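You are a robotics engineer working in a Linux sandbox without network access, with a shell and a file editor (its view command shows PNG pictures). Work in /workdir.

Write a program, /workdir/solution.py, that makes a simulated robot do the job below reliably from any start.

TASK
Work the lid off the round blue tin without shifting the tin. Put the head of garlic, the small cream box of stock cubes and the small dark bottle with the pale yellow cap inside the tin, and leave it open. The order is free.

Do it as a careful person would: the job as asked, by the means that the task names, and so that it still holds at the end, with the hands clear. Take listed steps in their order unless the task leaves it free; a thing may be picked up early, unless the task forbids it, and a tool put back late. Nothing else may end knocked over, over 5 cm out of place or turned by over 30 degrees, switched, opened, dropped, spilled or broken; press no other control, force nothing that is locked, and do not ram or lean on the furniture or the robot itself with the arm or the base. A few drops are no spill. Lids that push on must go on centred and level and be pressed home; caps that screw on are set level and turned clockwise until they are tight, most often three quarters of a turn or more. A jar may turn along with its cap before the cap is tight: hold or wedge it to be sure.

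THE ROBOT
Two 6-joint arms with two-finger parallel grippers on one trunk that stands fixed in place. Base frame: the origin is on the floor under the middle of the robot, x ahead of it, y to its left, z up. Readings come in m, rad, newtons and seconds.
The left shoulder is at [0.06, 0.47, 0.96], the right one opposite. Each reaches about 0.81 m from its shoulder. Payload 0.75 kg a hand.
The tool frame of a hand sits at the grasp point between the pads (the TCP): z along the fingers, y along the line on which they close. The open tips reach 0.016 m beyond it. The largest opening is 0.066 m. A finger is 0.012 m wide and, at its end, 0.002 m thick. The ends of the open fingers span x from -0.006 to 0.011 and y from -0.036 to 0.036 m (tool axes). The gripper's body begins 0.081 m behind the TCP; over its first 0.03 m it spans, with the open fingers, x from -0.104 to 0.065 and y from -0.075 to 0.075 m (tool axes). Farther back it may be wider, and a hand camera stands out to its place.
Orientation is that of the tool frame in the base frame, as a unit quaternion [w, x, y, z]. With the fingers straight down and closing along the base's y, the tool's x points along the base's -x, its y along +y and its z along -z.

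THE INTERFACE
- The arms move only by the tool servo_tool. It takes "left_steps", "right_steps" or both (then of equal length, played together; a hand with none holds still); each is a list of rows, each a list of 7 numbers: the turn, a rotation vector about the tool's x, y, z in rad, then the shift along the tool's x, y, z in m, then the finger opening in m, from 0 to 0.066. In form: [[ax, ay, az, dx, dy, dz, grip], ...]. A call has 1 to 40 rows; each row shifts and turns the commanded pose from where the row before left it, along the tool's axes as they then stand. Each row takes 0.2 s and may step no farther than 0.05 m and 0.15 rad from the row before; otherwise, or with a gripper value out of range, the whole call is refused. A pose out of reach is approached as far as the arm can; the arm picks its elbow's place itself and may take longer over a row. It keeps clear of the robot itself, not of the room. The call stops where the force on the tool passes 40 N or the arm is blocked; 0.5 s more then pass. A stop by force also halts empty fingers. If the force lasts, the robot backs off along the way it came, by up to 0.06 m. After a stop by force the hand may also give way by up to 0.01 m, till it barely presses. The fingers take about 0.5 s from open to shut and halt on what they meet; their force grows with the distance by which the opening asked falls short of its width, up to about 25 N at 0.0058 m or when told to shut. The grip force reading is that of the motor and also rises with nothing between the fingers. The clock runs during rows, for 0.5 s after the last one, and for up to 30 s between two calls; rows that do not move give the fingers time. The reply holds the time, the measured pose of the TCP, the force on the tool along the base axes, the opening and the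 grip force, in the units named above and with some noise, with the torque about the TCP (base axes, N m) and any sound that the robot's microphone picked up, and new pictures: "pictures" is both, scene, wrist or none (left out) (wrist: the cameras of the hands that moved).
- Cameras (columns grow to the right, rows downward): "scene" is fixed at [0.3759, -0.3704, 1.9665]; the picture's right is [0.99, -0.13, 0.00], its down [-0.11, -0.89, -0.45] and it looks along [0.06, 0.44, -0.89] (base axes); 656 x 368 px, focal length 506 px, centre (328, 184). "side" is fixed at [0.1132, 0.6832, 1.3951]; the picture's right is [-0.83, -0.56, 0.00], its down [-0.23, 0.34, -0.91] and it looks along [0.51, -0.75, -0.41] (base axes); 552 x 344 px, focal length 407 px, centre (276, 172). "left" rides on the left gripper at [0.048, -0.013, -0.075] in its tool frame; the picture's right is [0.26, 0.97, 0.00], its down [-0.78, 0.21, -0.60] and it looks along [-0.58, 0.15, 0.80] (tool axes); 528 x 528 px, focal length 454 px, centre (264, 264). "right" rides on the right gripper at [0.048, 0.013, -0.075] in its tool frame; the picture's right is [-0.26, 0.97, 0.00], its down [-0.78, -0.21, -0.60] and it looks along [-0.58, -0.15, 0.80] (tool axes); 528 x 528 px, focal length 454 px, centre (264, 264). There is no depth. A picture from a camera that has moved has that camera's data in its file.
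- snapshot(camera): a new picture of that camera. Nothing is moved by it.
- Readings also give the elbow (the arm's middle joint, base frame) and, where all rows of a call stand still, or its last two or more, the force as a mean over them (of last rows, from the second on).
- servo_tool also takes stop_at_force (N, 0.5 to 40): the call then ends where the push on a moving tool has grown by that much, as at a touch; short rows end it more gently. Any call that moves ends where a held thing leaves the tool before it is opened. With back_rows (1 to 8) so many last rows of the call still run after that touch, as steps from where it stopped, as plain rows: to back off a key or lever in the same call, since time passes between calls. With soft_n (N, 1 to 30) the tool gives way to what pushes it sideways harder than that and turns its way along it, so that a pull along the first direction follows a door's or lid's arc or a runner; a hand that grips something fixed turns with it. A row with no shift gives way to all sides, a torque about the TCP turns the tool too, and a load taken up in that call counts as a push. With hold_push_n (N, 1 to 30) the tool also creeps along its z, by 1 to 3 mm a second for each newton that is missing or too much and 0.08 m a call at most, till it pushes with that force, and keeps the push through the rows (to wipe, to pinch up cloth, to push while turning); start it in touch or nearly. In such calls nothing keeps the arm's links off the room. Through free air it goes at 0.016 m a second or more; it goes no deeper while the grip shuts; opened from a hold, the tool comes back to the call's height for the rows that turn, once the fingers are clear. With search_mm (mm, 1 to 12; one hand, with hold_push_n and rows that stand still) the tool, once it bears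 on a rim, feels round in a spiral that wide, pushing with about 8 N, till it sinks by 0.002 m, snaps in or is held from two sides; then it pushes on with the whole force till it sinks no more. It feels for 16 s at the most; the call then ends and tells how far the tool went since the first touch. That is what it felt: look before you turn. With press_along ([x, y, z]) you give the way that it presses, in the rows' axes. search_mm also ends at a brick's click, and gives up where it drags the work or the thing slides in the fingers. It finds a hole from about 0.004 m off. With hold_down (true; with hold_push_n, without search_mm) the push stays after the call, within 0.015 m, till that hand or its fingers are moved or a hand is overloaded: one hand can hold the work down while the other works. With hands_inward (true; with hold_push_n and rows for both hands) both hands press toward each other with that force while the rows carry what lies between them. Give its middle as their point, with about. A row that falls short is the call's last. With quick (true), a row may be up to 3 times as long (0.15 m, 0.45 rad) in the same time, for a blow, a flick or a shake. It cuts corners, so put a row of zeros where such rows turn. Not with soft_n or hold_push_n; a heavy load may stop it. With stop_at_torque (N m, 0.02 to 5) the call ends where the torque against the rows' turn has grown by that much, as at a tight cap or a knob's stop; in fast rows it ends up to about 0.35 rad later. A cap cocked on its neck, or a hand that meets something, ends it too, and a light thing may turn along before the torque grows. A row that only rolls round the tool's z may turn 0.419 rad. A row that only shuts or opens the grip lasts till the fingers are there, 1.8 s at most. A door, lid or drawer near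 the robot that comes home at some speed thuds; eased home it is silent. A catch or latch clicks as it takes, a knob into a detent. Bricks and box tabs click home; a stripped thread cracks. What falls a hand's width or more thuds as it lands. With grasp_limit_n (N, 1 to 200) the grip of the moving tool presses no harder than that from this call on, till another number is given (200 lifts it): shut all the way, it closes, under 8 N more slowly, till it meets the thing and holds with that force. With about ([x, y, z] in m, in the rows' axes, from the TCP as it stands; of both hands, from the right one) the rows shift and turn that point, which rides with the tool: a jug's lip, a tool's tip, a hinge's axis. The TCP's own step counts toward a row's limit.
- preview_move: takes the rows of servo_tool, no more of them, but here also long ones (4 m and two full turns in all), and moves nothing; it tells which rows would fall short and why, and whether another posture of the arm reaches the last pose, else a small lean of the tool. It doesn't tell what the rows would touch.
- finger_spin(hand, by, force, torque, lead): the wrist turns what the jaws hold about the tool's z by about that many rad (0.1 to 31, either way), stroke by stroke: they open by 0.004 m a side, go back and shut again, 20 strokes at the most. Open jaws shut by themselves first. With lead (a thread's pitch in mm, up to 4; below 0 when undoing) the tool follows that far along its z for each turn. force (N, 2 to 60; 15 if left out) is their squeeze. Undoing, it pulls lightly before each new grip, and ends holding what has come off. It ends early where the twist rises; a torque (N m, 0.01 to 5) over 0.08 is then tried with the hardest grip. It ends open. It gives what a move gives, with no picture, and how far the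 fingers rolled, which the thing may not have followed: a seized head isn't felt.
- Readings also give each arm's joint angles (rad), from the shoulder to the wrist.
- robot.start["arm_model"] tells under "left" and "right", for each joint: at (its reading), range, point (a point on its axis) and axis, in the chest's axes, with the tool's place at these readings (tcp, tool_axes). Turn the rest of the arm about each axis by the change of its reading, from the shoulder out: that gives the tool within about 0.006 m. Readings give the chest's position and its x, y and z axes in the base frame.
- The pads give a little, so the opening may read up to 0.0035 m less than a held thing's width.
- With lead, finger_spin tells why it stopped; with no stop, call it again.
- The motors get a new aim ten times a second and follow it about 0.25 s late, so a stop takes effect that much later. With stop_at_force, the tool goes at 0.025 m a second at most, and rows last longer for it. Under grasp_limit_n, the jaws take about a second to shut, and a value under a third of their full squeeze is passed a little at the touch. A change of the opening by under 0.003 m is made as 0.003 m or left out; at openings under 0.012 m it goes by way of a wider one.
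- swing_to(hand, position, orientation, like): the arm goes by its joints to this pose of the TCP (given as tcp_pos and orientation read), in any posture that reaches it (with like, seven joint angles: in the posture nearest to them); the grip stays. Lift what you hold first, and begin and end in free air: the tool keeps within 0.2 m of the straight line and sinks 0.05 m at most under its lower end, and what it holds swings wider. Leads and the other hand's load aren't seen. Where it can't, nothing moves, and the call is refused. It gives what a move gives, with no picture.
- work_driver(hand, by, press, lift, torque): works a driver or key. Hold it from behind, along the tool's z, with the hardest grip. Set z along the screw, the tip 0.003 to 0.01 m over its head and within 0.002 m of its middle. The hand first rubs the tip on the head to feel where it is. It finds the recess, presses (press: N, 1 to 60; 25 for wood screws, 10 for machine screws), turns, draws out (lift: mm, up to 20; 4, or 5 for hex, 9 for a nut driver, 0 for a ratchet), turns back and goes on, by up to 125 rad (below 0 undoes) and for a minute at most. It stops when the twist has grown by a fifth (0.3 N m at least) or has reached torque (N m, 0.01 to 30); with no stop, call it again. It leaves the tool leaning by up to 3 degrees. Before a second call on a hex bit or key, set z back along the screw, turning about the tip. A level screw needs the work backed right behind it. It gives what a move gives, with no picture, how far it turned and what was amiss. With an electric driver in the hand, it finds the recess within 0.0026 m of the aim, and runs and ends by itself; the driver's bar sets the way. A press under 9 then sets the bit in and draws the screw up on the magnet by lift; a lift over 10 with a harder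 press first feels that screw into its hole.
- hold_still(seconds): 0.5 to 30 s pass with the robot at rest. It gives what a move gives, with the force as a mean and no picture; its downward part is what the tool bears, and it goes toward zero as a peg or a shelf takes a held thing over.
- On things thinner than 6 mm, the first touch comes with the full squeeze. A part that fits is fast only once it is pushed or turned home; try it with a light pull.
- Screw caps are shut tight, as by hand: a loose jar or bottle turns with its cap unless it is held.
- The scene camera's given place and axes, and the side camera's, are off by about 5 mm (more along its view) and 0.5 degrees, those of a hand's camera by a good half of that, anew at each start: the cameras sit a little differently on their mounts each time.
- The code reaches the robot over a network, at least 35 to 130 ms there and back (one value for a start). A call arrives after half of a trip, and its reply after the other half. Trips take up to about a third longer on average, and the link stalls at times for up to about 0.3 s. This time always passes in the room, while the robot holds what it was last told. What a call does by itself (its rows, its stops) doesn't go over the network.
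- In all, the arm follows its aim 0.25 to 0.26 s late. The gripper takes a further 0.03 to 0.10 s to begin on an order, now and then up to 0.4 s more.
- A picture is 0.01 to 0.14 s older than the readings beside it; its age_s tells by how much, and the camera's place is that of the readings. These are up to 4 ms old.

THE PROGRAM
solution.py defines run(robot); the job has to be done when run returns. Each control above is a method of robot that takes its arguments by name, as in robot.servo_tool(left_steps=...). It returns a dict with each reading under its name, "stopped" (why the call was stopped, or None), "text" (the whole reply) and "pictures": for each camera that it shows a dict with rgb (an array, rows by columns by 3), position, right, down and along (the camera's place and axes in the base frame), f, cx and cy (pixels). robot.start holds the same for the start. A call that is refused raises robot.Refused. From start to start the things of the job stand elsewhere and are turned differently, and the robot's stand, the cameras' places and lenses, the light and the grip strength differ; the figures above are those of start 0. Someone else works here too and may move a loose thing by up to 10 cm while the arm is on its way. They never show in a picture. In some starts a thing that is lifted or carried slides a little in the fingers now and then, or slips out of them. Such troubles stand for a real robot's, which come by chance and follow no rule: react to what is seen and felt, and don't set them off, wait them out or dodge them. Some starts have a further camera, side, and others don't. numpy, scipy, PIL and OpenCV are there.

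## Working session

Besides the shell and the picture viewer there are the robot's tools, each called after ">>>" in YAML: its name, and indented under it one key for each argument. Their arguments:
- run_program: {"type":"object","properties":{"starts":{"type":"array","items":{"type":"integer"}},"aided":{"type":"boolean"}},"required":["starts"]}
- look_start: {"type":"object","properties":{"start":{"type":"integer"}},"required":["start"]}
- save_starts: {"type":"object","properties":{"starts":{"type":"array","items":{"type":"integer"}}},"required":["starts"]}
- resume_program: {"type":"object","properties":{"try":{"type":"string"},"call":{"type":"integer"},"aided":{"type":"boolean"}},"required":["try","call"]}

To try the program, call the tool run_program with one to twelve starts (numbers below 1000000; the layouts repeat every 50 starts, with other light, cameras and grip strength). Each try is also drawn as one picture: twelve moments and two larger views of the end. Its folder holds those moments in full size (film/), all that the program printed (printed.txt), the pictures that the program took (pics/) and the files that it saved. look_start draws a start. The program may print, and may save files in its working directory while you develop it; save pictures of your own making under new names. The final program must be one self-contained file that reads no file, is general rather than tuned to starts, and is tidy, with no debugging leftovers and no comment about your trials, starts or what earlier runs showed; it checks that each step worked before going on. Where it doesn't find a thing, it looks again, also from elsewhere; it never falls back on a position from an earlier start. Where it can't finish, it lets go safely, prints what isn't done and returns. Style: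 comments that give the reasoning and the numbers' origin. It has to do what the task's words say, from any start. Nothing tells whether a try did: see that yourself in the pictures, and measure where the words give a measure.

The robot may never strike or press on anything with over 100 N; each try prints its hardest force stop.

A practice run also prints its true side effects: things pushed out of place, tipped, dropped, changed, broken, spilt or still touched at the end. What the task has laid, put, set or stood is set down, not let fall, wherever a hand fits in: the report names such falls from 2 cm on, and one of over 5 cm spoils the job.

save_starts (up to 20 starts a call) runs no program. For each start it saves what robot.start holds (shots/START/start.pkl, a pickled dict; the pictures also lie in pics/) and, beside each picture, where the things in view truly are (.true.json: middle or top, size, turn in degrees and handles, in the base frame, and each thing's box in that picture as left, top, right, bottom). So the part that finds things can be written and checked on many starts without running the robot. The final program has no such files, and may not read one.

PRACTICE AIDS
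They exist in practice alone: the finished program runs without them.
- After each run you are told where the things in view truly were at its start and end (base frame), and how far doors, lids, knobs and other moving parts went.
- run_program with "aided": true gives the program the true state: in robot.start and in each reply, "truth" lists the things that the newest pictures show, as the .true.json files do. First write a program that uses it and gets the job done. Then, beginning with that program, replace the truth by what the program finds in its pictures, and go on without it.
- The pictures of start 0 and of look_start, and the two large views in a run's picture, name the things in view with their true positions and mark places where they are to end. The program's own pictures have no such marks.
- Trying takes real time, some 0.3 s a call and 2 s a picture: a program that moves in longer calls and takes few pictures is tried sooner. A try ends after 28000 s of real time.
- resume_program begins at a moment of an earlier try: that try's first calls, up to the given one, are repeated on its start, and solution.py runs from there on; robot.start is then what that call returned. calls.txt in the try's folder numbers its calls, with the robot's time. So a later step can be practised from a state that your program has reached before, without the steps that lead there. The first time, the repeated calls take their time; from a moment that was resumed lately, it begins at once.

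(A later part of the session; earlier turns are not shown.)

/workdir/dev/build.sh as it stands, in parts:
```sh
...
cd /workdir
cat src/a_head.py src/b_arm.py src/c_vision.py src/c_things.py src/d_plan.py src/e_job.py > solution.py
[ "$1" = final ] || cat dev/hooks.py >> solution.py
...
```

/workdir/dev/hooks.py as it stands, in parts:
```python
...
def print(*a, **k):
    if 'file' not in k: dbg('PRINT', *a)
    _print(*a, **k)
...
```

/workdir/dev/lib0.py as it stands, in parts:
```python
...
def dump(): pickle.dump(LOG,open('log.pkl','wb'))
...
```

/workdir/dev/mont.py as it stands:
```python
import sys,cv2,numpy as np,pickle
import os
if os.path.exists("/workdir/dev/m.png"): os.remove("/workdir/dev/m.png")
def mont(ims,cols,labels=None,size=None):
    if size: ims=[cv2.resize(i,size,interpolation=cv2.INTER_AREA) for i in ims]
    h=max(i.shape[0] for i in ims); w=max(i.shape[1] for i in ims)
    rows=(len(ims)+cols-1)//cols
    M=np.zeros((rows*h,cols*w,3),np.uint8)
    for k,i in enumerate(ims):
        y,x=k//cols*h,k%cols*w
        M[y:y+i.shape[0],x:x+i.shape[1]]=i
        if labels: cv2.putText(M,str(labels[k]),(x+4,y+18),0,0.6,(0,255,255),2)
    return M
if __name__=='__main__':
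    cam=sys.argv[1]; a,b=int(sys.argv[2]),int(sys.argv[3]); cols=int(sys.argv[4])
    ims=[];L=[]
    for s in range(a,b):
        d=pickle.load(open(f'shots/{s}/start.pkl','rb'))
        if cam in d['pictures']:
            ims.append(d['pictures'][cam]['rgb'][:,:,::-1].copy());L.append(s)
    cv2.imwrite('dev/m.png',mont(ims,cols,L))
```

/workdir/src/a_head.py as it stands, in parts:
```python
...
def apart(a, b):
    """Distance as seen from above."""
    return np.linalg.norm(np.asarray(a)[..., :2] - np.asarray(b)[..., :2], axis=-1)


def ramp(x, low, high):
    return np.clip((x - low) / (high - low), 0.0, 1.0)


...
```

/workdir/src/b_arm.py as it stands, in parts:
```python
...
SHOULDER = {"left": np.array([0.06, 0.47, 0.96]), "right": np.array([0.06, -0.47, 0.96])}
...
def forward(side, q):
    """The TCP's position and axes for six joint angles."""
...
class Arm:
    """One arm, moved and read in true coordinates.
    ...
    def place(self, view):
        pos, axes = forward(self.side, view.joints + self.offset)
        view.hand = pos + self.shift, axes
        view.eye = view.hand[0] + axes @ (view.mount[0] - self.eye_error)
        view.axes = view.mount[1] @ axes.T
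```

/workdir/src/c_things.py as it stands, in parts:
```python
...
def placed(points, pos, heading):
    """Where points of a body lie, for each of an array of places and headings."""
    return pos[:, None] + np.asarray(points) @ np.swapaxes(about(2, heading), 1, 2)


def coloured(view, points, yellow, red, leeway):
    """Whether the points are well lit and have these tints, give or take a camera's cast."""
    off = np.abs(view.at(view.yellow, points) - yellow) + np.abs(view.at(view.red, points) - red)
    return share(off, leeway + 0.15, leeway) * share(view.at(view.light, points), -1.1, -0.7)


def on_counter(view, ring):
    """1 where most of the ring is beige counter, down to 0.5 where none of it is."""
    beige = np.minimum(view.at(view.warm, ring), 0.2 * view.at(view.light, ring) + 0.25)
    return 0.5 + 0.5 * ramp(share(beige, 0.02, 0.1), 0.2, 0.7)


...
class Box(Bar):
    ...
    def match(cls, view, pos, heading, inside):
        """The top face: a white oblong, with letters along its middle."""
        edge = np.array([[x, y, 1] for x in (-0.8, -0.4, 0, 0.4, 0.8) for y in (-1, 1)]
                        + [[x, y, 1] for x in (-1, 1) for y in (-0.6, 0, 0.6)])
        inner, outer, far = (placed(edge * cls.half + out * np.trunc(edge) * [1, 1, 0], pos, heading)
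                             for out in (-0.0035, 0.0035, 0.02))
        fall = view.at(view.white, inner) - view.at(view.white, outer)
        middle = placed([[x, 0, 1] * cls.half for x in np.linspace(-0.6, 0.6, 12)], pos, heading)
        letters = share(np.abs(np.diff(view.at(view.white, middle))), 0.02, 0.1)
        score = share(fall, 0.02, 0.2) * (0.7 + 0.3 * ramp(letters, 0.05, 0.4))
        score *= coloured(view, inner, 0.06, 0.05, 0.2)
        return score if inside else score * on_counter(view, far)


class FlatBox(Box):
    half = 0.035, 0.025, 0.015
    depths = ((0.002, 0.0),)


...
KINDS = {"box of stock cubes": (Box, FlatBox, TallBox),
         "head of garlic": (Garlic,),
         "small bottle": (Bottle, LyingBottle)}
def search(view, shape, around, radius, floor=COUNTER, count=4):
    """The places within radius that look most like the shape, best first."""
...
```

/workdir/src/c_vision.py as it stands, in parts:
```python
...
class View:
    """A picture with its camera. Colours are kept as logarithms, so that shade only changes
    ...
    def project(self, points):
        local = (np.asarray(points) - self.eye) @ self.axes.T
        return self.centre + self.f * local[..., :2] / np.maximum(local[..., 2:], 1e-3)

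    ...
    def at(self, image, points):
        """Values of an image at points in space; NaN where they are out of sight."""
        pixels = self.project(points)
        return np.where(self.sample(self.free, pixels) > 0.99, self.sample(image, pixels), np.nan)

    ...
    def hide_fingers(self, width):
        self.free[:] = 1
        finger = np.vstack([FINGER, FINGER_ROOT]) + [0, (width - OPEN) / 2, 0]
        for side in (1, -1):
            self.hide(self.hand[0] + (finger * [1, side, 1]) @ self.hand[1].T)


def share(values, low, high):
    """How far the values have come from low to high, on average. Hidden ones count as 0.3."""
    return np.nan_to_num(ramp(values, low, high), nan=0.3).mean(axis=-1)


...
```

View /workdir/dev/m.png

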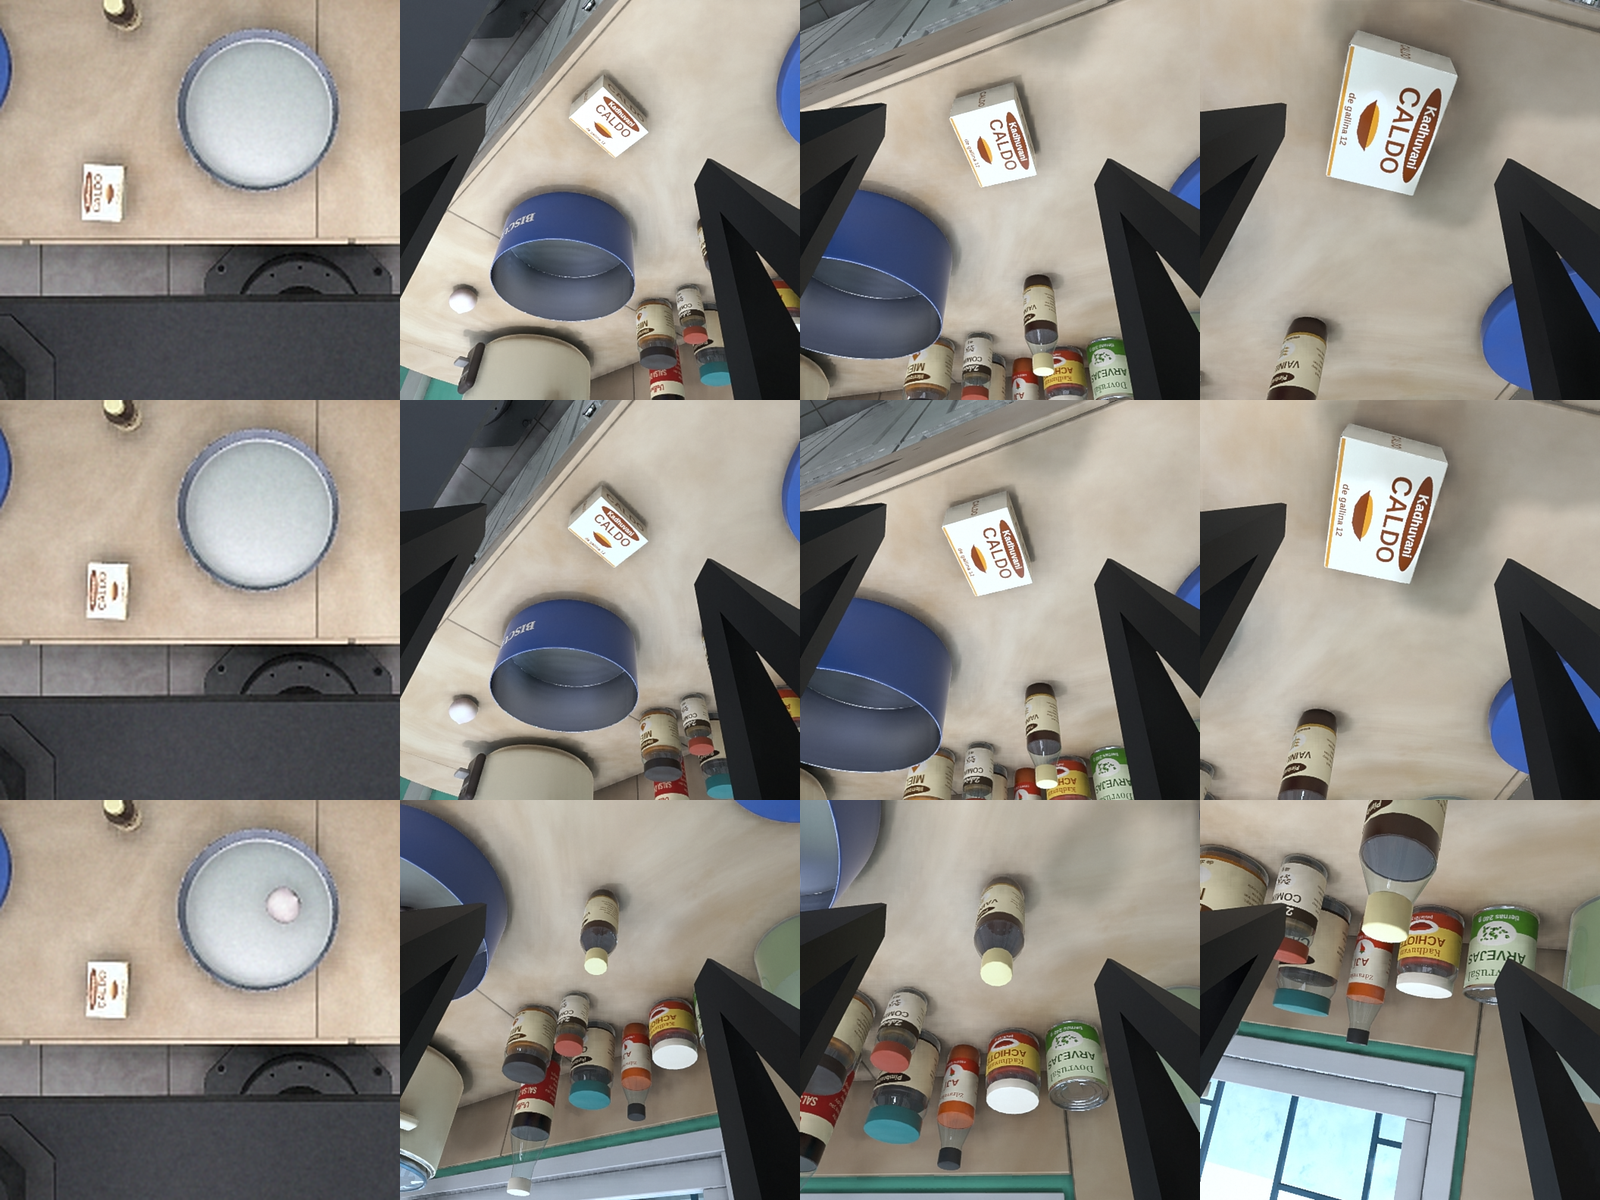

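```bash
cd /workdir; cat runs/019_start65/pics/085_left.json; cat > dev/lib.py <<'E'
import json,pickle,glob,sys
import numpy as np,cv2
from PIL import Image
src=''.join(open(f'/workdir/src/{n}.py').read() for n in 'a_head b_arm c_vision c_things d_plan e_job'.split())
exec(src)
np.set_printoptions(precision=4,suppress=True,linewidth=200)
def load(path):
    j=json.load(open(path+'.json')); j['rgb']=np.array(Image.open(path+'.png').convert('RGB')); return View(j)
def logview(e):
    v=View(e['pic'])
    if e['cam'] in('left','right') and 'offset' in e:
        a=Arm.__new__(Arm); a.side=e['cam']; a.offset=e['offset']; a.shift=e['shift']; a.eye_error=e['eye_error']
        pos,axes=forward(a.side,e['joints']); v.joints=e['joints']; v.mount=(v.eye-pos)@axes,v.axes@axes; a.place(v); v.hide_fingers(e['width'])
    return v
E
cat > dev/t23.py <<'E'
from lib import *
for f in '080_scene 083_left 085_left 088_left 101_scene 104_left 106_left 109_left 225_scene 227_left 229_left 234_left 243_scene 245_left 247_left 249_left 251_left 255_left 264_scene 266_left 268_left 270_left'.split():
    v=load('runs/019_start65/pics/'+f)
    print(f,[(s.__name__,[(round(float(t.score),2),(t.pos[:2]*1000).round().tolist(),round(float(np.degrees(t.heading)))) for t in search(v,s,np.array([0.32,0.22,0]),0.1,count=1)]) for s in KINDS['box of stock cubes']])
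E
python dev/t23.py
```

```text
{"position": [0.2067, 0.3403, 1.1644], "right": [0.3406, 0.94, 0.0189], "down": [0.7097, -0.2702, 0.6507], "along": [0.6168, -0.2083, -0.7591], "f": 454.2, "cx": 264.0, "cy": 264.0, "age_s": 0.014}080_scene [('Box', [(0.9, [333.0, 272.0], -2)]), ('FlatBox', [(0.87, [333.0, 287.0], -3)]), ('TallBox', [(0.91, [314.0, 279.0], 92)])]
083_left [('Box', [(0.9, [323.0, 301.0], 0)]), ('FlatBox', [(1.0, [332.0, 301.0], -3)]), ('TallBox', [(0.75, [313.0, 308.0], 174)])]
085_left [('Box', [(0.86, [324.0, 293.0], -1)]), ('FlatBox', [(1.0, [338.0, 296.0], -4)]), ('TallBox', [(0.99, [315.0, 298.0], 174)])]
088_left [('Box', [(0.77, [330.0, 284.0], 153)]), ('FlatBox', [(1.0, [341.0, 291.0], -4)]), ('TallBox', [(0.97, [324.0, 280.0], -3)])]
101_scene [('Box', [(0.92, [336.0, 267.0], -3)]), ('FlatBox', [(0.88, [335.0, 282.0], -2)]), ('TallBox', [(0.82, [358.0, 272.0], 87)])]
104_left [('Box', [(0.9, [326.0, 296.0], 2)]), ('FlatBox', [(1.0, [333.0, 296.0], -3)]), ('TallBox', [(0.79, [320.0, 304.0], -1)])]
106_left [('Box', [(0.86, [325.0, 288.0], 176)]), ('FlatBox', [(1.0, [339.0, 290.0], -3)]), ('TallBox', [(0.67, [306.0, 304.0], 32)])]
109_left [('Box', [(0.68, [332.0, 276.0], 153)]), ('FlatBox', [(1.0, [342.0, 285.0], -3)]), ('TallBox', [(0.97, [326.0, 278.0], 179)])]
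225_scene [('Box', [(0.91, [337.0, 268.0], -4)]), ('FlatBox', [(0.91, [336.0, 282.0], -2)]), ('TallBox', [(0.8, [329.0, 264.0], 163)])]
227_left [('Box', [(0.88, [327.0, 297.0], 2)]), ('FlatBox', [(1.0, [335.0, 297.0], -3)]), ('TallBox', [(0.77, [317.0, 304.0], 174)])]
229_left [('Box', [(0.75, [327.0, 290.0], 161)]), ('FlatBox', [(1.0, [341.0, 291.0], -3)]), ('TallBox', [(0.97, [318.0, 293.0], 176)])]
234_left [('Box', [(0.78, [330.0, 276.0], -3)]), ('FlatBox', [(0.98, [344.0, 285.0], -3)]), ('TallBox', [(0.9, [322.0, 277.0], 176)])]
243_scene [('Box', [(0.9, [337.0, 264.0], 171)]), ('FlatBox', [(0.94, [337.0, 279.0], -1)]), ('TallBox', [(0.79, [348.0, 259.0], 12)])]
245_left [('Box', [(0.93, [328.0, 294.0], 2)]), ('FlatBox', [(1.0, [335.0, 294.0], -2)]), ('TallBox', [(0.79, [317.0, 301.0], -1)])]
247_left [('Box', [(0.88, [326.0, 287.0], -3)]), ('FlatBox', [(1.0, [340.0, 289.0], -2)]), ('TallBox', [(0.7, [307.0, 296.0], 129)])]
249_left [('Box', [(0.92, [325.0, 295.0], 3)]), ('FlatBox', [(1.0, [334.0, 295.0], -2)]), ('TallBox', [(0.8, [319.0, 304.0], 0)])]
251_left [('Box', [(0.81, [326.0, 300.0], -2)]), ('FlatBox', [(1.0, [341.0, 288.0], -2)]), ('TallBox', [(0.97, [318.0, 291.0], -3)])]
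255_left [('Box', [(0.71, [330.0, 272.0], 145)]), ('FlatBox', [(1.0, [345.0, 282.0], -2)]), ('TallBox', [(0.96, [323.0, 276.0], -2)])]
264_scene [('Box', [(0.81, [311.0, 196.0], 0)]), ('FlatBox', [(0.96, [311.0, 190.0], 1)]), ('TallBox', [(0.79, [334.0, 184.0], 92)])]
266_left [('Box', [(0.91, [314.0, 197.0], 0)]), ('FlatBox', [(1.0, [327.0, 203.0], 1)]), ('TallBox', [(0.69, [285.0, 202.0], 104)])]
268_left [('Box', [(0.88, [307.0, 199.0], -1)]), ('FlatBox', [(1.0, [319.0, 200.0], -1)]), ('TallBox', [(0.93, [298.0, 206.0], -2)])]
270_left [('Box', [(0.89, [310.0, 184.0], 2)]), ('FlatBox', [(1.0, [323.0, 194.0], 1)]), ('TallBox', [(0.91, [298.0, 184.0], 162)])]
```

```bash
cd /workdir; ls runs/*/log.pkl | wc -l; python - <<'E'
import pickle
L=pickle.load(open('runs/018_start7/log.pkl','rb'))
for i,e in enumerate(L): print(i,e['cam'],e['tag'],list(e['T'].keys())[:0], e['T'].get('box of stock cubes',{}).get('centre'))
print(L[12]['T']['box of stock cubes'])
E
cat dev/d2.py | head -40
```

```text
43
0 scene get_ready>locate_lid>overlook>scene [] [0.405, 0.231, 0.935]
1 right get_ready>look_at [] [0.405, 0.231, 0.935]
2 right get_ready>look_at [] [0.405, 0.231, 0.935]
3 right get_ready>look_at [] [0.405, 0.231, 0.935]
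4 left get_ready>look_at [] [0.405, 0.231, 0.935]
5 left get_ready>look_at [] [0.405, 0.231, 0.935]
6 left get_ready>look_at [] [0.405, 0.231, 0.935]
7 scene get_ready>locate_lid>overlook>scene [] [0.405, 0.231, 0.935]
8 scene open_tin>spot_for_lid>overlook>scene [] [0.405, 0.231, 0.935]
9 left spot_for_lid>look_at [] [0.405, 0.231, 0.935]
10 left open_tin>take_knob [] [0.405, 0.231, 0.935]
11 scene bring>overlook>scene [] [0.405, 0.231, 0.935]
12 left bring>locate>confirm>look_at [] [0.405, 0.231, 0.935]
13 left bring>locate>confirm>look_at [] [0.405, 0.231, 0.935]
14 left bring>pick_up [] [0.405, 0.231, 0.935]
15 left put_in [] [0.425, 0.11, 1.046]
16 scene bring>put_in [] [0.425, 0.11, 1.046]
17 left put_in [] [0.426, 0.11, 0.94]
18 left look_inside>look_at [] [0.425, 0.111, 0.939]
19 scene bring>overlook>scene [] [0.425, 0.111, 0.939]
20 left bring>locate>confirm>look_at [] [0.425, 0.111, 0.939]
21 left bring>locate>confirm>look_at [] [0.425, 0.111, 0.939]
22 left bring>pick_up [] [0.425, 0.111, 0.939]
23 scene bring>overlook>scene [] [0.425, 0.111, 0.939]
24 left bring>locate>confirm>look_at [] [0.425, 0.111, 0.939]
25 left bring>locate>confirm>look_at [] [0.425, 0.111, 0.939]
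26 left bring>pick_up [] [0.425, 0.111, 0.939]
27 left put_in [] [0.425, 0.111, 0.939]
28 scene bring>put_in [] [0.425, 0.111, 0.939]
29 left put_in [] [0.425, 0.111, 0.939]
30 left look_inside>look_at [] [0.425, 0.111, 0.939]
31 scene bring>overlook>scene [] [0.425, 0.111, 0.939]
32 left bring>locate>confirm>look_at [] [0.425, 0.111, 0.939]
33 left bring>locate>confirm>look_at [] [0.425, 0.111, 0.939]
34 left bring>pick_up [] [0.425, 0.111, 0.939]
35 left put_in [] [0.425, 0.111, 0.939]
36 scene bring>put_in [] [0.425, 0.111, 0.939]
37 left put_in [] [0.425, 0.111, 0.939]
38 left look_inside>look_at [] [0.425, 0.111, 0.939]
39 scene overlook>scene [] [0.425, 0.111, 0.939]
{'name': 'box of stock cubes', 'centre': [0.405, 0.231, 0.935], 'size': [0.07, 0.03, 0.05], 'yaw': 71.0, 'tilt': 0, 'foot_top_z': [0.91, 0.96]}
import pickle,sys,glob,os,time
exec(''.join(open(f'/workdir/src/{n}.py').read() for n in os.environ.get('PARTS','a_head b_arm c_vision c_things d_plan').split()))
from mont import mont
np.set_printoptions(precision=4,suppress=True,linewidth=200)
def mm(x): return np.round(np.asarray(x)*1000,1)
class Stub:
    start={s+k:v for s in SHOULDER for k,v in (('_joint angles',[0,0,0,1,0,1,0]),('_width',.066))}
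    def snapshot(s,camera): return {'pictures':{camera:s.pic}}
OLD=['006_start0','006_start1','006_start2']+[f'007_start{s}' for s in (5,8,11,14,17,18)]
def hand_view(arm,e):
    arm.robot.pic=e['pic']; arm.take(e['last']); return arm.look()
def load(r):
    L=pickle.load(open(f'runs/{r}/log.pkl','rb')); arms={s:Arm(Stub(),s) for s in SHOULDER}
    if 'truth' in L[0]:
        cf=f'runs/{r}/cal.pkl'
        for e in L: e['T']={o['name']:o for o in e['truth']}
        if not os.path.exists(cf):
            C={}
            for s,a in arms.items():
                E=[e for e in L if e['cam']==s and e['tag']=='tin far']; vs=[hand_view(a,e) for e in E]
                a.eye_error=find_eye_error(vs)
                for v in vs: a.place(v); v.hide_fingers(OPEN)
                calibrate(a,vs,at_height(E[0]['T']['biscuit tin']['centre'],LID_TOP)); C[s]=a.offset,a.shift,a.eye_error
            pickle.dump(C,open(cf,'wb'))
        C=pickle.load(open(cf,'rb'))
        for e in L:
            if e['cam'] in arms: e['offset'],e['shift'],e['eye_error']=C[e['cam']]
    for e in L:
        e['run']=r
        if e['cam'] in arms:
            a=arms[e['cam']]; a.offset,a.shift,a.eye_error=e['offset'],e['shift'],e['eye_error']; e['v']=hand_view(a,e)
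        else: e['v']=View(e['pic'])
    return L
def draw(view,im,outline,pos,rot,col=(0,255,0),k=1,o=(0,0),r=10):
    P,n=outline(view,pos,rot)
    for u in (view.project(pos+P@rot.T)-o+0.5)*k-0.5:
        if np.abs(u).max()<3000: cv2.circle(im,(int(u[0]*16),int(u[1]*16)),r,col,-1,cv2.LINE_AA,4)
def crop(v,p,size,out=240):
    """crop around a 3D point; size in metres"""
    c=v.project(p); d=(p-v.eye)@v.axes[2]; k=out/(size*v.f/d); o=c-out/k/2
```

```bash
cd /workdir; cat > dev/mkbox.py <<'E'
from lib import *
D=[]
for f in sorted(glob.glob('runs/01[5-9]*/log.pkl')+glob.glob('runs/0[2-9]*/log.pkl')):
    L=pickle.load(open(f,'rb'))
    if not L or 'T' not in L[0]: continue
    for i,e in enumerate(L):
        o=e['T'].get('box of stock cubes')
        if not o or not ('bring' in e['tag'] or 'confirm' in e['tag']) or 'put_in' in e['tag']: continue
        if o['foot_top_z'][0]>0.9115: continue
        v=logview(e); px=v.project(np.array(o['centre']))
        if e['cam']!='scene' and not (60<px[0]<460 and 40<px[1]<480): continue
        D.append((f.split('/')[1]+f':{i}',e,o))
pickle.dump(D,open('dev/box.pkl','wb')); print(len(D))
E
python dev/mkbox.py; cat > dev/t24.py <<'E'
from lib import *
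D=pickle.load(open('dev/box.pkl','rb'))
for n,e,o in D:
    v=logview(e); c=np.array(o['centre'])
    r=[search(v,s,c,0.04,count=1) for s in KINDS['box of stock cubes']]
    print(n,e['cam'],e['tag'].split('>')[-2:],round(o['foot_top_z'][1]-.91,2),[round(float(x[0].score),2) if x else 0 for x in r])
for f in '080_scene 083_left 085_left 088_left 101_scene 104_left 106_left 109_left 225_scene 227_left 229_left 234_left 243_scene 245_left 247_left 249_left 251_left 255_left 264_scene 266_left 268_left 270_left'.split():
    v=load('runs/019_start65/pics/'+f)
    r=[search(v,s,np.array([0.33,0.29 if f<'26' else 0.195,0]),0.04,count=1) for s in KINDS['box of stock cubes']]
    print(f,[round(float(x[0].score),2) if x else 0 for x in r])
E
python dev/t24.py
```

```text
67
016_start1:11 scene ['overlook', 'scene'] 0.05 [1.0, 0.56, 0.93]
016_start1:12 left ['confirm', 'look_at'] 0.05 [1.0, 0.65, 1.0]
016_start1:13 left ['confirm', 'look_at'] 0.05 [1.0, 0.59, 0.88]
016_start1:14 left ['bring', 'pick_up'] 0.05 [1.0, 0.45, 0.82]
017_start0:16 scene ['overlook', 'scene'] 0.05 [1.0, 0.63, 0.92]
017_start0:17 left ['confirm', 'look_at'] 0.05 [1.0, 0.78, 0.96]
017_start0:18 left ['confirm', 'look_at'] 0.05 [1.0, 0.7, 0.92]
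017_start0:19 left ['bring', 'pick_up'] 0.05 [1.0, 0.59, 0.88]
017_start11:11 scene ['overlook', 'scene'] 0.05 [1.0, 0.56, 0.89]
017_start11:12 left ['confirm', 'look_at'] 0.05 [0.99, 0.73, 0.96]
017_start11:13 left ['confirm', 'look_at'] 0.05 [1.0, 0.53, 0.9]
017_start11:14 left ['bring', 'pick_up'] 0.05 [1.0, 0.68, 0.81]
017_start12:11 scene ['overlook', 'scene'] 0.05 [1.0, 0.6, 0.93]
017_start12:12 left ['confirm', 'look_at'] 0.05 [1.0, 0.76, 0.94]
017_start12:13 left ['confirm', 'look_at'] 0.05 [1.0, 0.72, 0.94]
017_start12:15 scene ['overlook', 'scene'] 0.05 [1.0, 0.64, 0.91]
017_start12:16 left ['confirm', 'look_at'] 0.05 [1.0, 0.65, 0.94]
017_start12:17 left ['confirm', 'look_at'] 0.05 [1.0, 0.73, 0.94]
017_start12:18 left ['bring', 'pick_up'] 0.05 [1.0, 0.75, 0.69]
017_start14:11 scene ['overlook', 'scene'] 0.05 [1.0, 0.79, 0.85]
017_start14:12 left ['confirm', 'look_at'] 0.05 [1.0, 0.57, 0.96]
017_start14:13 left ['confirm', 'look_at'] 0.05 [1.0, 0.56, 0.91]
017_start14:14 left ['bring', 'pick_up'] 0.05 [1.0, 0.52, 0.88]
017_start2:11 scene ['overlook', 'scene'] 0.05 [1.0, 0.55, 0.88]
017_start2:12 right ['confirm', 'look_at'] 0.05 [1.0, 0.64, 0.93]
017_start2:13 right ['confirm', 'look_at'] 0.05 [1.0, 0.62, 0.88]
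017_start2:14 right ['bring', 'pick_up'] 0.05 [0.99, 0.63, 0.34]
017_start3:16 scene ['overlook', 'scene'] 0.05 [1.0, 0.56, 0.91]
017_start3:17 left ['confirm', 'look_at'] 0.05 [1.0, 0.58, 0.92]
017_start3:18 left ['confirm', 'look_at'] 0.05 [1.0, 0.62, 0.95]
017_start3:19 left ['bring', 'pick_up'] 0.05 [1.0, 0.66, 0.88]
017_start7:11 scene ['overlook', 'scene'] 0.05 [1.0, 0.57, 0.88]
017_start7:12 left ['confirm', 'look_at'] 0.05 [1.0, 0.74, 0.99]
017_start7:13 left ['confirm', 'look_at'] 0.05 [1.0, 0.74, 0.99]
017_start7:14 left ['bring', 'pick_up'] 0.05 [0.92, 0.63, 0.85]
017_start8:11 scene ['overlook', 'scene'] 0.05 [1.0, 0.56, 0.92]
017_start8:12 left ['confirm', 'look_at'] 0.05 [1.0, 0.61, 0.94]
017_start8:13 left ['confirm', 'look_at'] 0.05 [1.0, 0.72, 0.93]
017_start8:14 left ['bring', 'pick_up'] 0.05 [1.0, 0.62, 0.6]
018_start13:11 scene ['overlook', 'scene'] 0.05 [1.0, 0.57, 0.9]
018_start13:12 left ['confirm', 'look_at'] 0.05 [1.0, 0.79, 0.96]
018_start13:13 left ['confirm', 'look_at'] 0.05 [1.0, 0.72, 0.94]
018_start13:14 left ['bring', 'pick_up'] 0.05 [1.0, 0.53, 0.9]
018_start14:11 scene ['overlook', 'scene'] 0.05 [1.0, 0.71, 0.86]
018_start14:12 left ['confirm', 'look_at'] 0.05 [1.0, 0.56, 0.95]
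018_start14:13 left ['confirm', 'look_at'] 0.05 [1.0, 0.56, 0.93]
018_start14:14 left ['bring', 'pick_up'] 0.05 [1.0, 0.48, 0.88]
018_start14:15 scene ['overlook', 'scene'] 0.05 [1.0, 0.82, 0.85]
018_start14:16 left ['confirm', 'look_at'] 0.05 [1.0, 0.56, 0.99]
018_start14:17 left ['confirm', 'look_at'] 0.05 [1.0, 0.55, 0.94]
018_start14:18 left ['bring', 'pick_up'] 0.05 [1.0, 0.52, 0.88]
018_start17:11 scene ['overlook', 'scene'] 0.05 [1.0, 0.74, 0.89]
018_start17:12 left ['confirm', 'look_at'] 0.05 [1.0, 0.74, 0.99]
018_start17:13 left ['confirm', 'look_at'] 0.05 [1.0, 0.51, 1.0]
018_start17:14 left ['bring', 'pick_up'] 0.05 [1.0, 0.53, 0.9]
018_start4:11 scene ['overlook', 'scene'] 0.05 [1.0, 0.57, 0.86]
018_start4:12 left ['confirm', 'look_at'] 0.05 [1.0, 0.61, 0.99]
018_start4:13 left ['confirm', 'look_at'] 0.05 [1.0, 0.74, 0.98]
018_start4:14 left ['bring', 'pick_up'] 0.05 [1.0, 0.51, 0.9]
018_start7:11 scene ['overlook', 'scene'] 0.05 [1.0, 0.57, 0.89]
018_start7:12 left ['confirm', 'look_at'] 0.05 [1.0, 0.74, 0.99]
018_start7:13 left ['confirm', 'look_at'] 0.05 [1.0, 0.68, 0.99]
018_start7:14 left ['bring', 'pick_up'] 0.05 [0.92, 0.67, 0.85]
018_start8:11 scene ['overlook', 'scene'] 0.05 [1.0, 0.56, 0.92]
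018_start8:12 left ['confirm', 'look_at'] 0.05 [1.0, 0.62, 0.95]
018_start8:13 left ['confirm', 'look_at'] 0.05 [1.0, 0.7, 0.93]
018_start8:14 left ['bring', 'pick_up'] 0.05 [1.0, 0.59, 0.57]
080_scene [0.9, 0.87, 0.91]
083_left [0.9, 1.0, 0.75]
085_left [0.86, 1.0, 0.99]
088_left [0.77, 1.0, 0.97]
101_scene [0.92, 0.88, 0.82]
104_left [0.9, 1.0, 0.78]
106_left [0.86, 1.0, 0.67]
109_left [0.68, 1.0, 0.97]
225_scene [0.91, 0.91, 0.8]
227_left [0.88, 1.0, 0.77]
229_left [0.75, 1.0, 0.97]
234_left [0.78, 0.98, 0.9]
243_scene [0.9, 0.94, 0.79]
245_left [0.93, 1.0, 0.79]
247_left [0.88, 1.0, 0.7]
249_left [0.92, 1.0, 0.8]
251_left [0.81, 1.0, 0.97]
255_left [0.71, 1.0, 0.96]
264_scene [0.81, 0.96, 0.79]
266_left [0.91, 1.0, 0.81]
268_left [0.88, 1.0, 0.93]
270_left [0.89, 1.0, 0.91]
```

```bash
cd /workdir; python - <<'E'
s=open('src/c_things.py').read()
a=s.index('        """The top face: a white oblong, with letters along its middle."""')
b=s.index('class FlatBox')
new='''        """The top face: a white oblong, with letters along its middle. All four sides have to
        show, and no white may lie farther out, or part of a larger face would pass for it."""
        steps = np.linspace(-0.8, 0.8, 4)
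        edge = np.array([[x, y, 1] for y in (-1, 1) for x in steps]
                        + [[x, y, 1] for x in (-1, 1) for y in steps])
        inner, *outer = (placed(edge * cls.half + out * np.trunc(edge) * [1, 1, 0], pos, heading)
                         for out in (-0.0035, 0.0035, 0.009, 0.016))
        fall = view.at(view.white, inner) - np.fmax.reduce(view.at(view.white, np.array(outer)))
        sides = share(fall.reshape(-1, 4, 4), 0.02, 0.2)
        middle = placed([[x, 0, 1] * cls.half for x in np.linspace(-0.6, 0.6, 12)], pos, heading)
        letters = share(np.abs(np.diff(view.at(view.white, middle))), 0.02, 0.1)
        score = (0.7 * sides.mean(axis=1) + 0.3 * sides.min(axis=1)) * (0.7 + 0.3 * ramp(letters, 0.05, 0.4))
        score *= coloured(view, inner, 0.06, 0.05, 0.2)
        return score if inside else score * on_counter(view, outer[-1])


'''
open('src/c_things.py','w').write(s[:a]+new+s[b:])
E
python dev/t24.py | awk '{print}' | cut -c1-90
```

```text
016_start1:11 scene ['overlook', 'scene'] 0.05 [1.0, 0.49, 0.66]
016_start1:12 left ['confirm', 'look_at'] 0.05 [1.0, 0.56, 0.64]
016_start1:13 left ['confirm', 'look_at'] 0.05 [1.0, 0.46, 0.64]
016_start1:14 left ['bring', 'pick_up'] 0.05 [1.0, 0.42, 0.57]
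017_start0:16 scene ['overlook', 'scene'] 0.05 [1.0, 0.54, 0.62]
017_start0:17 left ['confirm', 'look_at'] 0.05 [1.0, 0.56, 0.64]
017_start0:18 left ['confirm', 'look_at'] 0.05 [1.0, 0.49, 0.64]
017_start0:19 left ['bring', 'pick_up'] 0.05 [1.0, 0.5, 0.64]
017_start11:11 scene ['overlook', 'scene'] 0.05 [1.0, 0.42, 0.6]
017_start11:12 left ['confirm', 'look_at'] 0.05 [1.0, 0.4, 0.64]
017_start11:13 left ['confirm', 'look_at'] 0.05 [1.0, 0.42, 0.67]
017_start11:14 left ['bring', 'pick_up'] 0.05 [1.0, 0.52, 0.71]
017_start12:11 scene ['overlook', 'scene'] 0.05 [1.0, 0.52, 0.64]
017_start12:12 left ['confirm', 'look_at'] 0.05 [1.0, 0.54, 0.64]
017_start12:13 left ['confirm', 'look_at'] 0.05 [1.0, 0.53, 0.64]
017_start12:15 scene ['overlook', 'scene'] 0.05 [1.0, 0.56, 0.64]
017_start12:16 left ['confirm', 'look_at'] 0.05 [1.0, 0.54, 0.64]
017_start12:17 left ['confirm', 'look_at'] 0.05 [1.0, 0.54, 0.63]
017_start12:18 left ['bring', 'pick_up'] 0.05 [1.0, 0.5, 0.54]
017_start14:11 scene ['overlook', 'scene'] 0.05 [1.0, 0.61, 0.59]
017_start14:12 left ['confirm', 'look_at'] 0.05 [1.0, 0.51, 0.61]
017_start14:13 left ['confirm', 'look_at'] 0.05 [1.0, 0.46, 0.71]
017_start14:14 left ['bring', 'pick_up'] 0.05 [1.0, 0.5, 0.58]
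017_start2:11 scene ['overlook', 'scene'] 0.05 [1.0, 0.39, 0.63]
017_start2:12 right ['confirm', 'look_at'] 0.05 [1.0, 0.51, 0.61]
017_start2:13 right ['confirm', 'look_at'] 0.05 [1.0, 0.51, 0.6]
017_start2:14 right ['bring', 'pick_up'] 0.05 [0.93, 0.41, 0]
017_start3:16 scene ['overlook', 'scene'] 0.05 [1.0, 0.45, 0.7]
017_start3:17 left ['confirm', 'look_at'] 0.05 [1.0, 0.5, 0.64]
017_start3:18 left ['confirm', 'look_at'] 0.05 [1.0, 0.58, 0.58]
017_start3:19 left ['bring', 'pick_up'] 0.05 [1.0, 0.39, 0.69]
017_start7:11 scene ['overlook', 'scene'] 0.05 [1.0, 0.51, 0.62]
017_start7:12 left ['confirm', 'look_at'] 0.05 [0.99, 0.6, 0.62]
017_start7:13 left ['confirm', 'look_at'] 0.05 [1.0, 0.62, 0.61]
017_start7:14 left ['bring', 'pick_up'] 0.05 [0.9, 0.43, 0.86]
017_start8:11 scene ['overlook', 'scene'] 0.05 [1.0, 0.44, 0.65]
017_start8:12 left ['confirm', 'look_at'] 0.05 [1.0, 0.5, 0.63]
017_start8:13 left ['confirm', 'look_at'] 0.05 [1.0, 0.51, 0.61]
017_start8:14 left ['bring', 'pick_up'] 0.05 [1.0, 0.5, 0.39]
018_start13:11 scene ['overlook', 'scene'] 0.05 [1.0, 0.5, 0.67]
018_start13:12 left ['confirm', 'look_at'] 0.05 [1.0, 0.63, 0.67]
018_start13:13 left ['confirm', 'look_at'] 0.05 [1.0, 0.58, 0.68]
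018_start13:14 left ['bring', 'pick_up'] 0.05 [0.99, 0.49, 0.6]
018_start14:11 scene ['overlook', 'scene'] 0.05 [1.0, 0.61, 0.64]
018_start14:12 left ['confirm', 'look_at'] 0.05 [1.0, 0.51, 0.6]
018_start14:13 left ['confirm', 'look_at'] 0.05 [1.0, 0.46, 0.7]
018_start14:14 left ['bring', 'pick_up'] 0.05 [1.0, 0.51, 0.56]
018_start14:15 scene ['overlook', 'scene'] 0.05 [1.0, 0.63, 0.61]
018_start14:16 left ['confirm', 'look_at'] 0.05 [1.0, 0.46, 0.6]
018_start14:17 left ['confirm', 'look_at'] 0.05 [1.0, 0.47, 0.75]
018_start14:18 left ['bring', 'pick_up'] 0.05 [1.0, 0.44, 0.58]
018_start17:11 scene ['overlook', 'scene'] 0.05 [1.0, 0.52, 0.63]
018_start17:12 left ['confirm', 'look_at'] 0.05 [1.0, 0.49, 0.62]
018_start17:13 left ['confirm', 'look_at'] 0.05 [1.0, 0.43, 0.63]
018_start17:14 left ['bring', 'pick_up'] 0.05 [1.0, 0.55, 0.66]
018_start4:11 scene ['overlook', 'scene'] 0.05 [1.0, 0.52, 0.62]
018_start4:12 left ['confirm', 'look_at'] 0.05 [1.0, 0.55, 0.64]
018_start4:13 left ['confirm', 'look_at'] 0.05 [1.0, 0.59, 0.82]
018_start4:14 left ['bring', 'pick_up'] 0.05 [1.0, 0.45, 0.68]
018_start7:11 scene ['overlook', 'scene'] 0.05 [1.0, 0.5, 0.61]
018_start7:12 left ['confirm', 'look_at'] 0.05 [1.0, 0.61, 0.64]
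018_start7:13 left ['confirm', 'look_at'] 0.05 [1.0, 0.63, 0.6]
018_start7:14 left ['bring', 'pick_up'] 0.05 [0.9, 0.41, 0.86]
018_start8:11 scene ['overlook', 'scene'] 0.05 [1.0, 0.44, 0.65]
018_start8:12 left ['confirm', 'look_at'] 0.05 [1.0, 0.52, 0.6]
018_start8:13 left ['confirm', 'look_at'] 0.05 [1.0, 0.54, 0.62]
018_start8:14 left ['bring', 'pick_up'] 0.05 [1.0, 0.49, 0.48]
080_scene [0.79, 0.77, 0.69]
083_left [0.74, 1.0, 0.51]
085_left [0.7, 1.0, 0.87]
088_left [0.7, 1.0, 0.9]
101_scene [0.82, 0.73, 0.64]
104_left [0.72, 1.0, 0.58]
106_left [0.7, 1.0, 0.86]
109_left [0.55, 1.0, 0.62]
225_scene [0.85, 0.74, 0.6]
227_left [0.7, 1.0, 0.54]
229_left [0.62, 0.92, 0.73]
234_left [0.56, 0.98, 0.93]
243_scene [0.81, 0.84, 0.6]
245_left [0.74, 0.93, 0.6]
247_left [0.62, 1.0, 0.76]
249_left [0.75, 1.0, 0.49]
251_left [0.7, 1.0, 0.71]
255_left [0.7, 1.0, 1.0]
264_scene [0.79, 0.82, 0.57]
266_left [0.82, 1.0, 0.64]
268_left [0.79, 1.0, 0.7]
270_left [0.81, 1.0, 0.96]
```

```bash
cd /workdir; grep -B8 -A3 "grip l 0.0" runs/018_start14/dbg.txt | cut -c1-170 | tail -60
```

```text
[156]   go l [ 431.8    7.3 1065.9] tilt 24 err [-1.9  1.3  3.3] [-0.5 -0.6  0. ] trim [-0.2 -1.8 -6.6] w 0.0422
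[156] PUT box of stock cubes [-21.2  25.3 -56. ]
[157]   grip l 0.066 0.066
[159]   go l [ 362.9   65.6 1132.1] tilt 15 err [0.7 1.9 4.5] [-0.  -0.6  0.2] trim [-0.2 -1.8 -6.6] w 0.066
[159]   see 22 Box 0.075 [(1.0, [-1.4, 0.0]), (0.66, [-1.8, 28.4]), (0.57, [-30.1, 6.5])]
[159] INSIDE box of stock cubes 1.0 true-planned [ 2.2 -0.3 -0. ] tilt 0
--
[224]   see 32 Bottle 0.12 [(0.95, [-3.0, 6.9]), (0.38, [48.5, 19.4]), (0.28, [85.5, 70.3])]
[226]   go l [ 555.5  162.9 1089.2] tilt 27 err [-1.2  3.2  5.6] [-0.9 -0.6  0.1] trim [-0.2 -1.8 -6.6] w 0.066
[226]   see 33 Bottle 0.12 [(0.98, [-6.1, 8.0]), (0.27, [58.8, 61.7]), (0.23, [7.7, -32.8])]
[226] PICK small bottle left cost 0.0 gap 71.8 open 48.0 err [-4.2  7.4  0. ]
[229]   go l [ 618.1  144.  1051. ] tilt 52 err [-0.2  3.   3.6] [-0.7 -0.3  0.2] trim [-0.2 -1.8 -6.6] w 0.066
[230]   go l [ 618.1  144.  1051. ] tilt 52 err [0.4 0.1 2.7] [-0.1  0.1  0. ] trim [-0.3  1.4 -2.9] w 0.066
[231]   go l [ 618.1  144.  1051. ] tilt 51 err [-0.6 -0.8 -3.6] [ 0.3 -0.1 -0.1] trim [ 0.1  1.5 -0.2] w 0.066
[231]   see 34 Bottle 0.02 [(0.66, [-3.6, 8.1])]
[233]   grip l 0.048 0.0484
[235]   go l [ 675.5  111.3 1013.8] tilt 51 err [-1.8 -0.2 -1.5] [0.  0.1 0. ] trim [ 0.1  1.5 -0.2] w 0.0484
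[236]   go l [ 675.5  111.3 1013.8] tilt 52 err [1.5 1.  2.4] [ 0.  -0.   0.2] trim [-1.7  1.4 -1.7] w 0.0484
[237]   go l [ 675.5  111.3 1013.8] tilt 51 err [ 0.2  0.5 -9.4] [ 0.5  0.4 -0.4] trim [-0.2  2.3  0.7] w 0.0484
[238]   grip l 0.0 0.0295
[239]   go l [ 675.6  111.6 1005.6] tilt 52 err [ 0.7 -0.4 -0. ] [-0.2 -0.5 -0.1] trim [-0.2  2.3  0.7] w 0.0295
[241]   grip l 0.048 0.0484
[243]   go l [ 618.3  144.6 1051. ] tilt 52 err [ 0.4  0.1 -3.3] [ 0.2 -0.1 -0.4] trim [-0.2  2.3  0.7] w 0.0484
[243] PRINT Trouble with the small bottle: the fingers shut to 30 mm, not on the small bottle.
[247]   go l [ 270.  520. 1170.] tilt 9 err [-2.5  1.2 -1.4] [-0.9 -0.4 -0.5] trim [-0.2  2.3  0.7] w 0.0484
[248]   grip l 0.066 0.066
[248]   tin 35 1.0 [ 0.1 -1.5  0. ] blue 0.0
[248]   see 35 Bottle 0.5 [(1.0, [4.0, -2.3]), (0.23, [-276.7, -78.5]), (0.2, [47.7, -213.7])]
[248]   see 35 LyingBottle 0.5 [(0.71, [16.3, -23.6]), (0.7, [-120.4, -544.2]), (0.64, [93.3, 75.8])]
[254]   go l [ 515.8  295.9 1190. ] tilt 27 err [-0.8  0.4 -2.1] [-0.3 -0.1 -0.2] trim [-0.2  2.3  0.7] w 0.066
[254]   see 36 Bottle 0.12 [(0.75, [-4.5, 9.0]), (0.35, [48.3, 18.3]), (0.26, [87.0, 67.8])]
[256]   go l [ 557.2  163.8 1093. ] tilt 25 err [ 1.1 -1.2 -1.1] [ 0.  -0.5 -0.4] trim [-0.2  2.3  0.7] w 0.066
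[256]   see 37 Bottle 0.12 [(1.0, [-5.6, 7.3]), (0.27, [59.5, 59.7]), (0.25, [9.8, -35.0])]
[256] PICK small bottle left cost 0.0 gap 72.2 open 48.0 err [-4.4  7.3  0. ]
[259]   go l [ 617.9  144.8 1051. ] tilt 52 err [-0.8 -1.3 -4.4] [ 0.1 -0.1 -0.3] trim [-0.2  2.3  0.7] w 0.066
[260]   go l [ 617.9  144.8 1051. ] tilt 51 err [ 0.8  0.9 -0.6] [0.1 0.1 0.1] trim [-1.   1.1 -3.8] w 0.066
[260]   see 38 Bottle 0.02 [(0.56, [-13.4, 13.9])]
[261]   grip l 0.048 0.048
[263]   go l [ 672.8  114.3 1013.8] tilt 52 err [2.3 2.2 4.5] [-0.3 -0.2  0.3] trim [-1.   1.1 -3.8] w 0.048
[264]   go l [ 672.8  114.3 1013.8] tilt 51 err [-0.6 -1.1 -2. ] [0.1 0.3 0. ] trim [1.2 3.3 0.8] w 0.048
[266]   grip l 0.0 0.0253
[266] GOT small bottle err [-6.8 11.   0. ] w 0.0253
[268]   go l [ 638.7  134.1 1125.8] tilt 51 err [-1.5 -3.1 -4.1] [ 0.3  0.4 -0.5] trim [1.2 3.3 0.8] w 0.0213
[270]   go l [ 508.3  -18.3 1124.3] tilt 51 err [-2.7 -3.7 -4.2] [ 0.5  0.2 -0.3] trim [1.2 3.3 0.8] w 0.0213
--
[284]   go l [ 508.3  -18.3 1032.3] tilt 52 err [-1.5 -0.4  2.3] [-0.1 -0.2 -0.5] trim [ 0.2 -0.3 -5.9] w 0.0213
[285]   go l [ 508.3  -18.3 1028.3] tilt 52 err [-2.   0.1  0. ] [ 0.1 -0.1 -0.6] trim [ 0.2 -0.3 -5.9] w 0.0213
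[286]   go l [ 508.3  -18.3 1024.3] tilt 52 err [-0.3  1.1  2.5] [ 0.1 -0.4  0. ] trim [ 0.2 -0.3 -5.9] w 0.0213
[287]   go l [ 508.3  -18.3 1020.3] tilt 52 err [-1.   1.2  1.3] [-0.2 -0.4 -0.1] trim [ 0.2 -0.3 -5.9] w 0.0213
[288]   go l [ 508.3  -18.3 1016.3] tilt 52 err [-0.2  1.5  5.3] [-0.5 -0.2  0. ] trim [ 0.2 -0.3 -5.9] w 0.0213
[289]   go l [ 508.3  -18.3 1013.3] tilt 53 err [ 1.4 -0.4  9.4] [-0.9 -1.1 -0.3] trim [ 0.2 -0.3 -5.9] w 0.0213
[289] DOWN 6.4 (0.003,) ('foot', np.float64(0.0), 'tilt', 3) w 0.0213
[290]   go l [ 509.7  -18.7 1022.7] tilt 53 err [ 0.6 -0.4  0.3] [-0.3 -0.3  0. ] trim [ 0.2 -0.3 -5.9] w 0.0213
[292]   grip l 0.042 0.0422
[294]   go l [ 508.3  -18.3 1124.3] tilt 52 err [-2.4 -1.2  3.7] [-0.3 -0.3 -0.1] trim [ 0.2 -0.3 -5.9] w 0.0422
[294] PUT small bottle [ 55.   0. -26.]
[296]   grip l 0.066 0.066
[298]   go l [ 362.9   65.6 1132.1] tilt 15 err [-1.3 -1.1  4.9] [-0.9 -0.8 -0.3] trim [ 0.2 -0.3 -5.9] w 0.066
[298]   see 42 Bottle 0.075 [(0.49, [-6.4, 5.3]), (0.27, [-126.4, 12.1]), (0.16, [-10.5, 53.5])]
[298] INSIDE small bottle 0.49 true-planned [10. -9. -0.] tilt 0
```

```bash
cd /workdir; cat > dev/t25.py <<'E'
from lib import *
for f in sorted(glob.glob('runs/018*/moves.pkl')):
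    M=pickle.load(open(f,'rb')); print(f,len(M))
    for side in ('left',):
      for j in range(6):
        rows=[]
        for m in M:
            if m['side']!=side or m['grip'] or not m['ok']: continue
            far=apart(forward(side,m['q'])[0],SHOULDER[side])-0.36
            d=m['q'][j]-m['q0'][j]
            if abs(d)>0.02 and abs(m['way'][j])==1: rows.append((far,m['way'][j],(m['q'][j]-m['aim'][j])*1000))
        R=np.array(rows); A=np.c_[np.ones(len(R)),R[:,0],-R[:,1],-R[:,1]*R[:,0]]
        c=np.linalg.lstsq(A,R[:,2],rcond=None)[0]
        print('  ',side,j,len(R),c.round(1),'res',np.std(R[:,2]-A@c).round(1))
E
python dev/t25.py
```

```text
runs/018_start13/moves.pkl 142
   left 0 34 [-4.8  5.2 -3.3 18.9] res 7.4
   left 1 39 [  0.4 106.2  13.8  20.1] res 6.8
   left 2 60 [ 12.9 -28.9   9.4   0.4] res 9.5
   left 3 36 [ 12.   95.   -0.1 -21.5] res 11.3
   left 4 67 [-9.6 24.4  3.2  4.3] res 6.5
   left 5 43 [ -6.3 -38.9   1.8 -21.9] res 13.2
runs/018_start14/moves.pkl 165
   left 0 27 [  4.1 -33.8  -9.2  53.8] res 13.7
   left 1 38 [-4.8 57.1 13.9 23.6] res 8.0
   left 2 45 [  5.2  46.   18.8 -44.5] res 11.2
   left 3 23 [  8.1  30.5 -12.5  74.8] res 13.0
   left 4 49 [ -3.8 -27.7   9.6 -25.2] res 7.2
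   left 5 28 [  3.  -30.4  -6.5  43.3] res 10.0
runs/018_start17/moves.pkl 133
   left 0 21 [-2.5 11.2 -0.3  5.9] res 3.5
   left 1 27 [ -0.7 103.7  13.9  22.8] res 5.8
   left 2 32 [ 11.1 -28.1  10.8  -4.3] res 6.3
   left 3 24 [13.8 51.6  1.5 10.9] res 4.9
   left 4 34 [-6.5 23.3  4.8 -0.2] res 5.4
   left 5 25 [-7.6 -0.   1.2  5.9] res 4.7
runs/018_start4/moves.pkl 130
   left 0 27 [-12.7   5.7  -4.7  24.9] res 4.9
   left 1 35 [-3.7 72.1 13.7 39.3] res 6.3
   left 2 52 [11.4 11.6 10.2  7. ] res 7.8
   left 3 21 [18.8 80.5  0.1 -0.6] res 6.3
   left 4 57 [-4.  -0.7  6.   0. ] res 5.4
   left 5 27 [ -6.  -40.2   0.8  -3.6] res 7.8
runs/018_start7/moves.pkl 142
   left 0 32 [-9.  -0.8 -3.9 19.4] res 5.0
   left 1 37 [-2.4 82.4 15.  26.8] res 6.1
   left 2 58 [ 9.2 -5.   7.9 -0.1] res 7.5
   left 3 34 [ 15.8  76.1   1.3 -12.9] res 7.1
   left 4 58 [-4.2 21.7  2.1 16.5] res 5.6
   left 5 36 [ -3.3 -49.2   3.6 -24.9] res 8.2
runs/018_start8/moves.pkl 127
   left 0 19 [-4.7  7.  -0.3  0.5] res 3.7
   left 1 33 [-2.7 86.1 17.8 11.8] res 5.6
   left 2 39 [  6.6  -8.8  10.8 -13.5] res 9.2
   left 3 26 [11.  26.5  0.5  6.4] res 6.1
   left 4 42 [-4.  25.1  4.2 -3. ] res 5.7
   left 5 26 [-4.1  7.8 -0.3 16.3] res 6.3
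```

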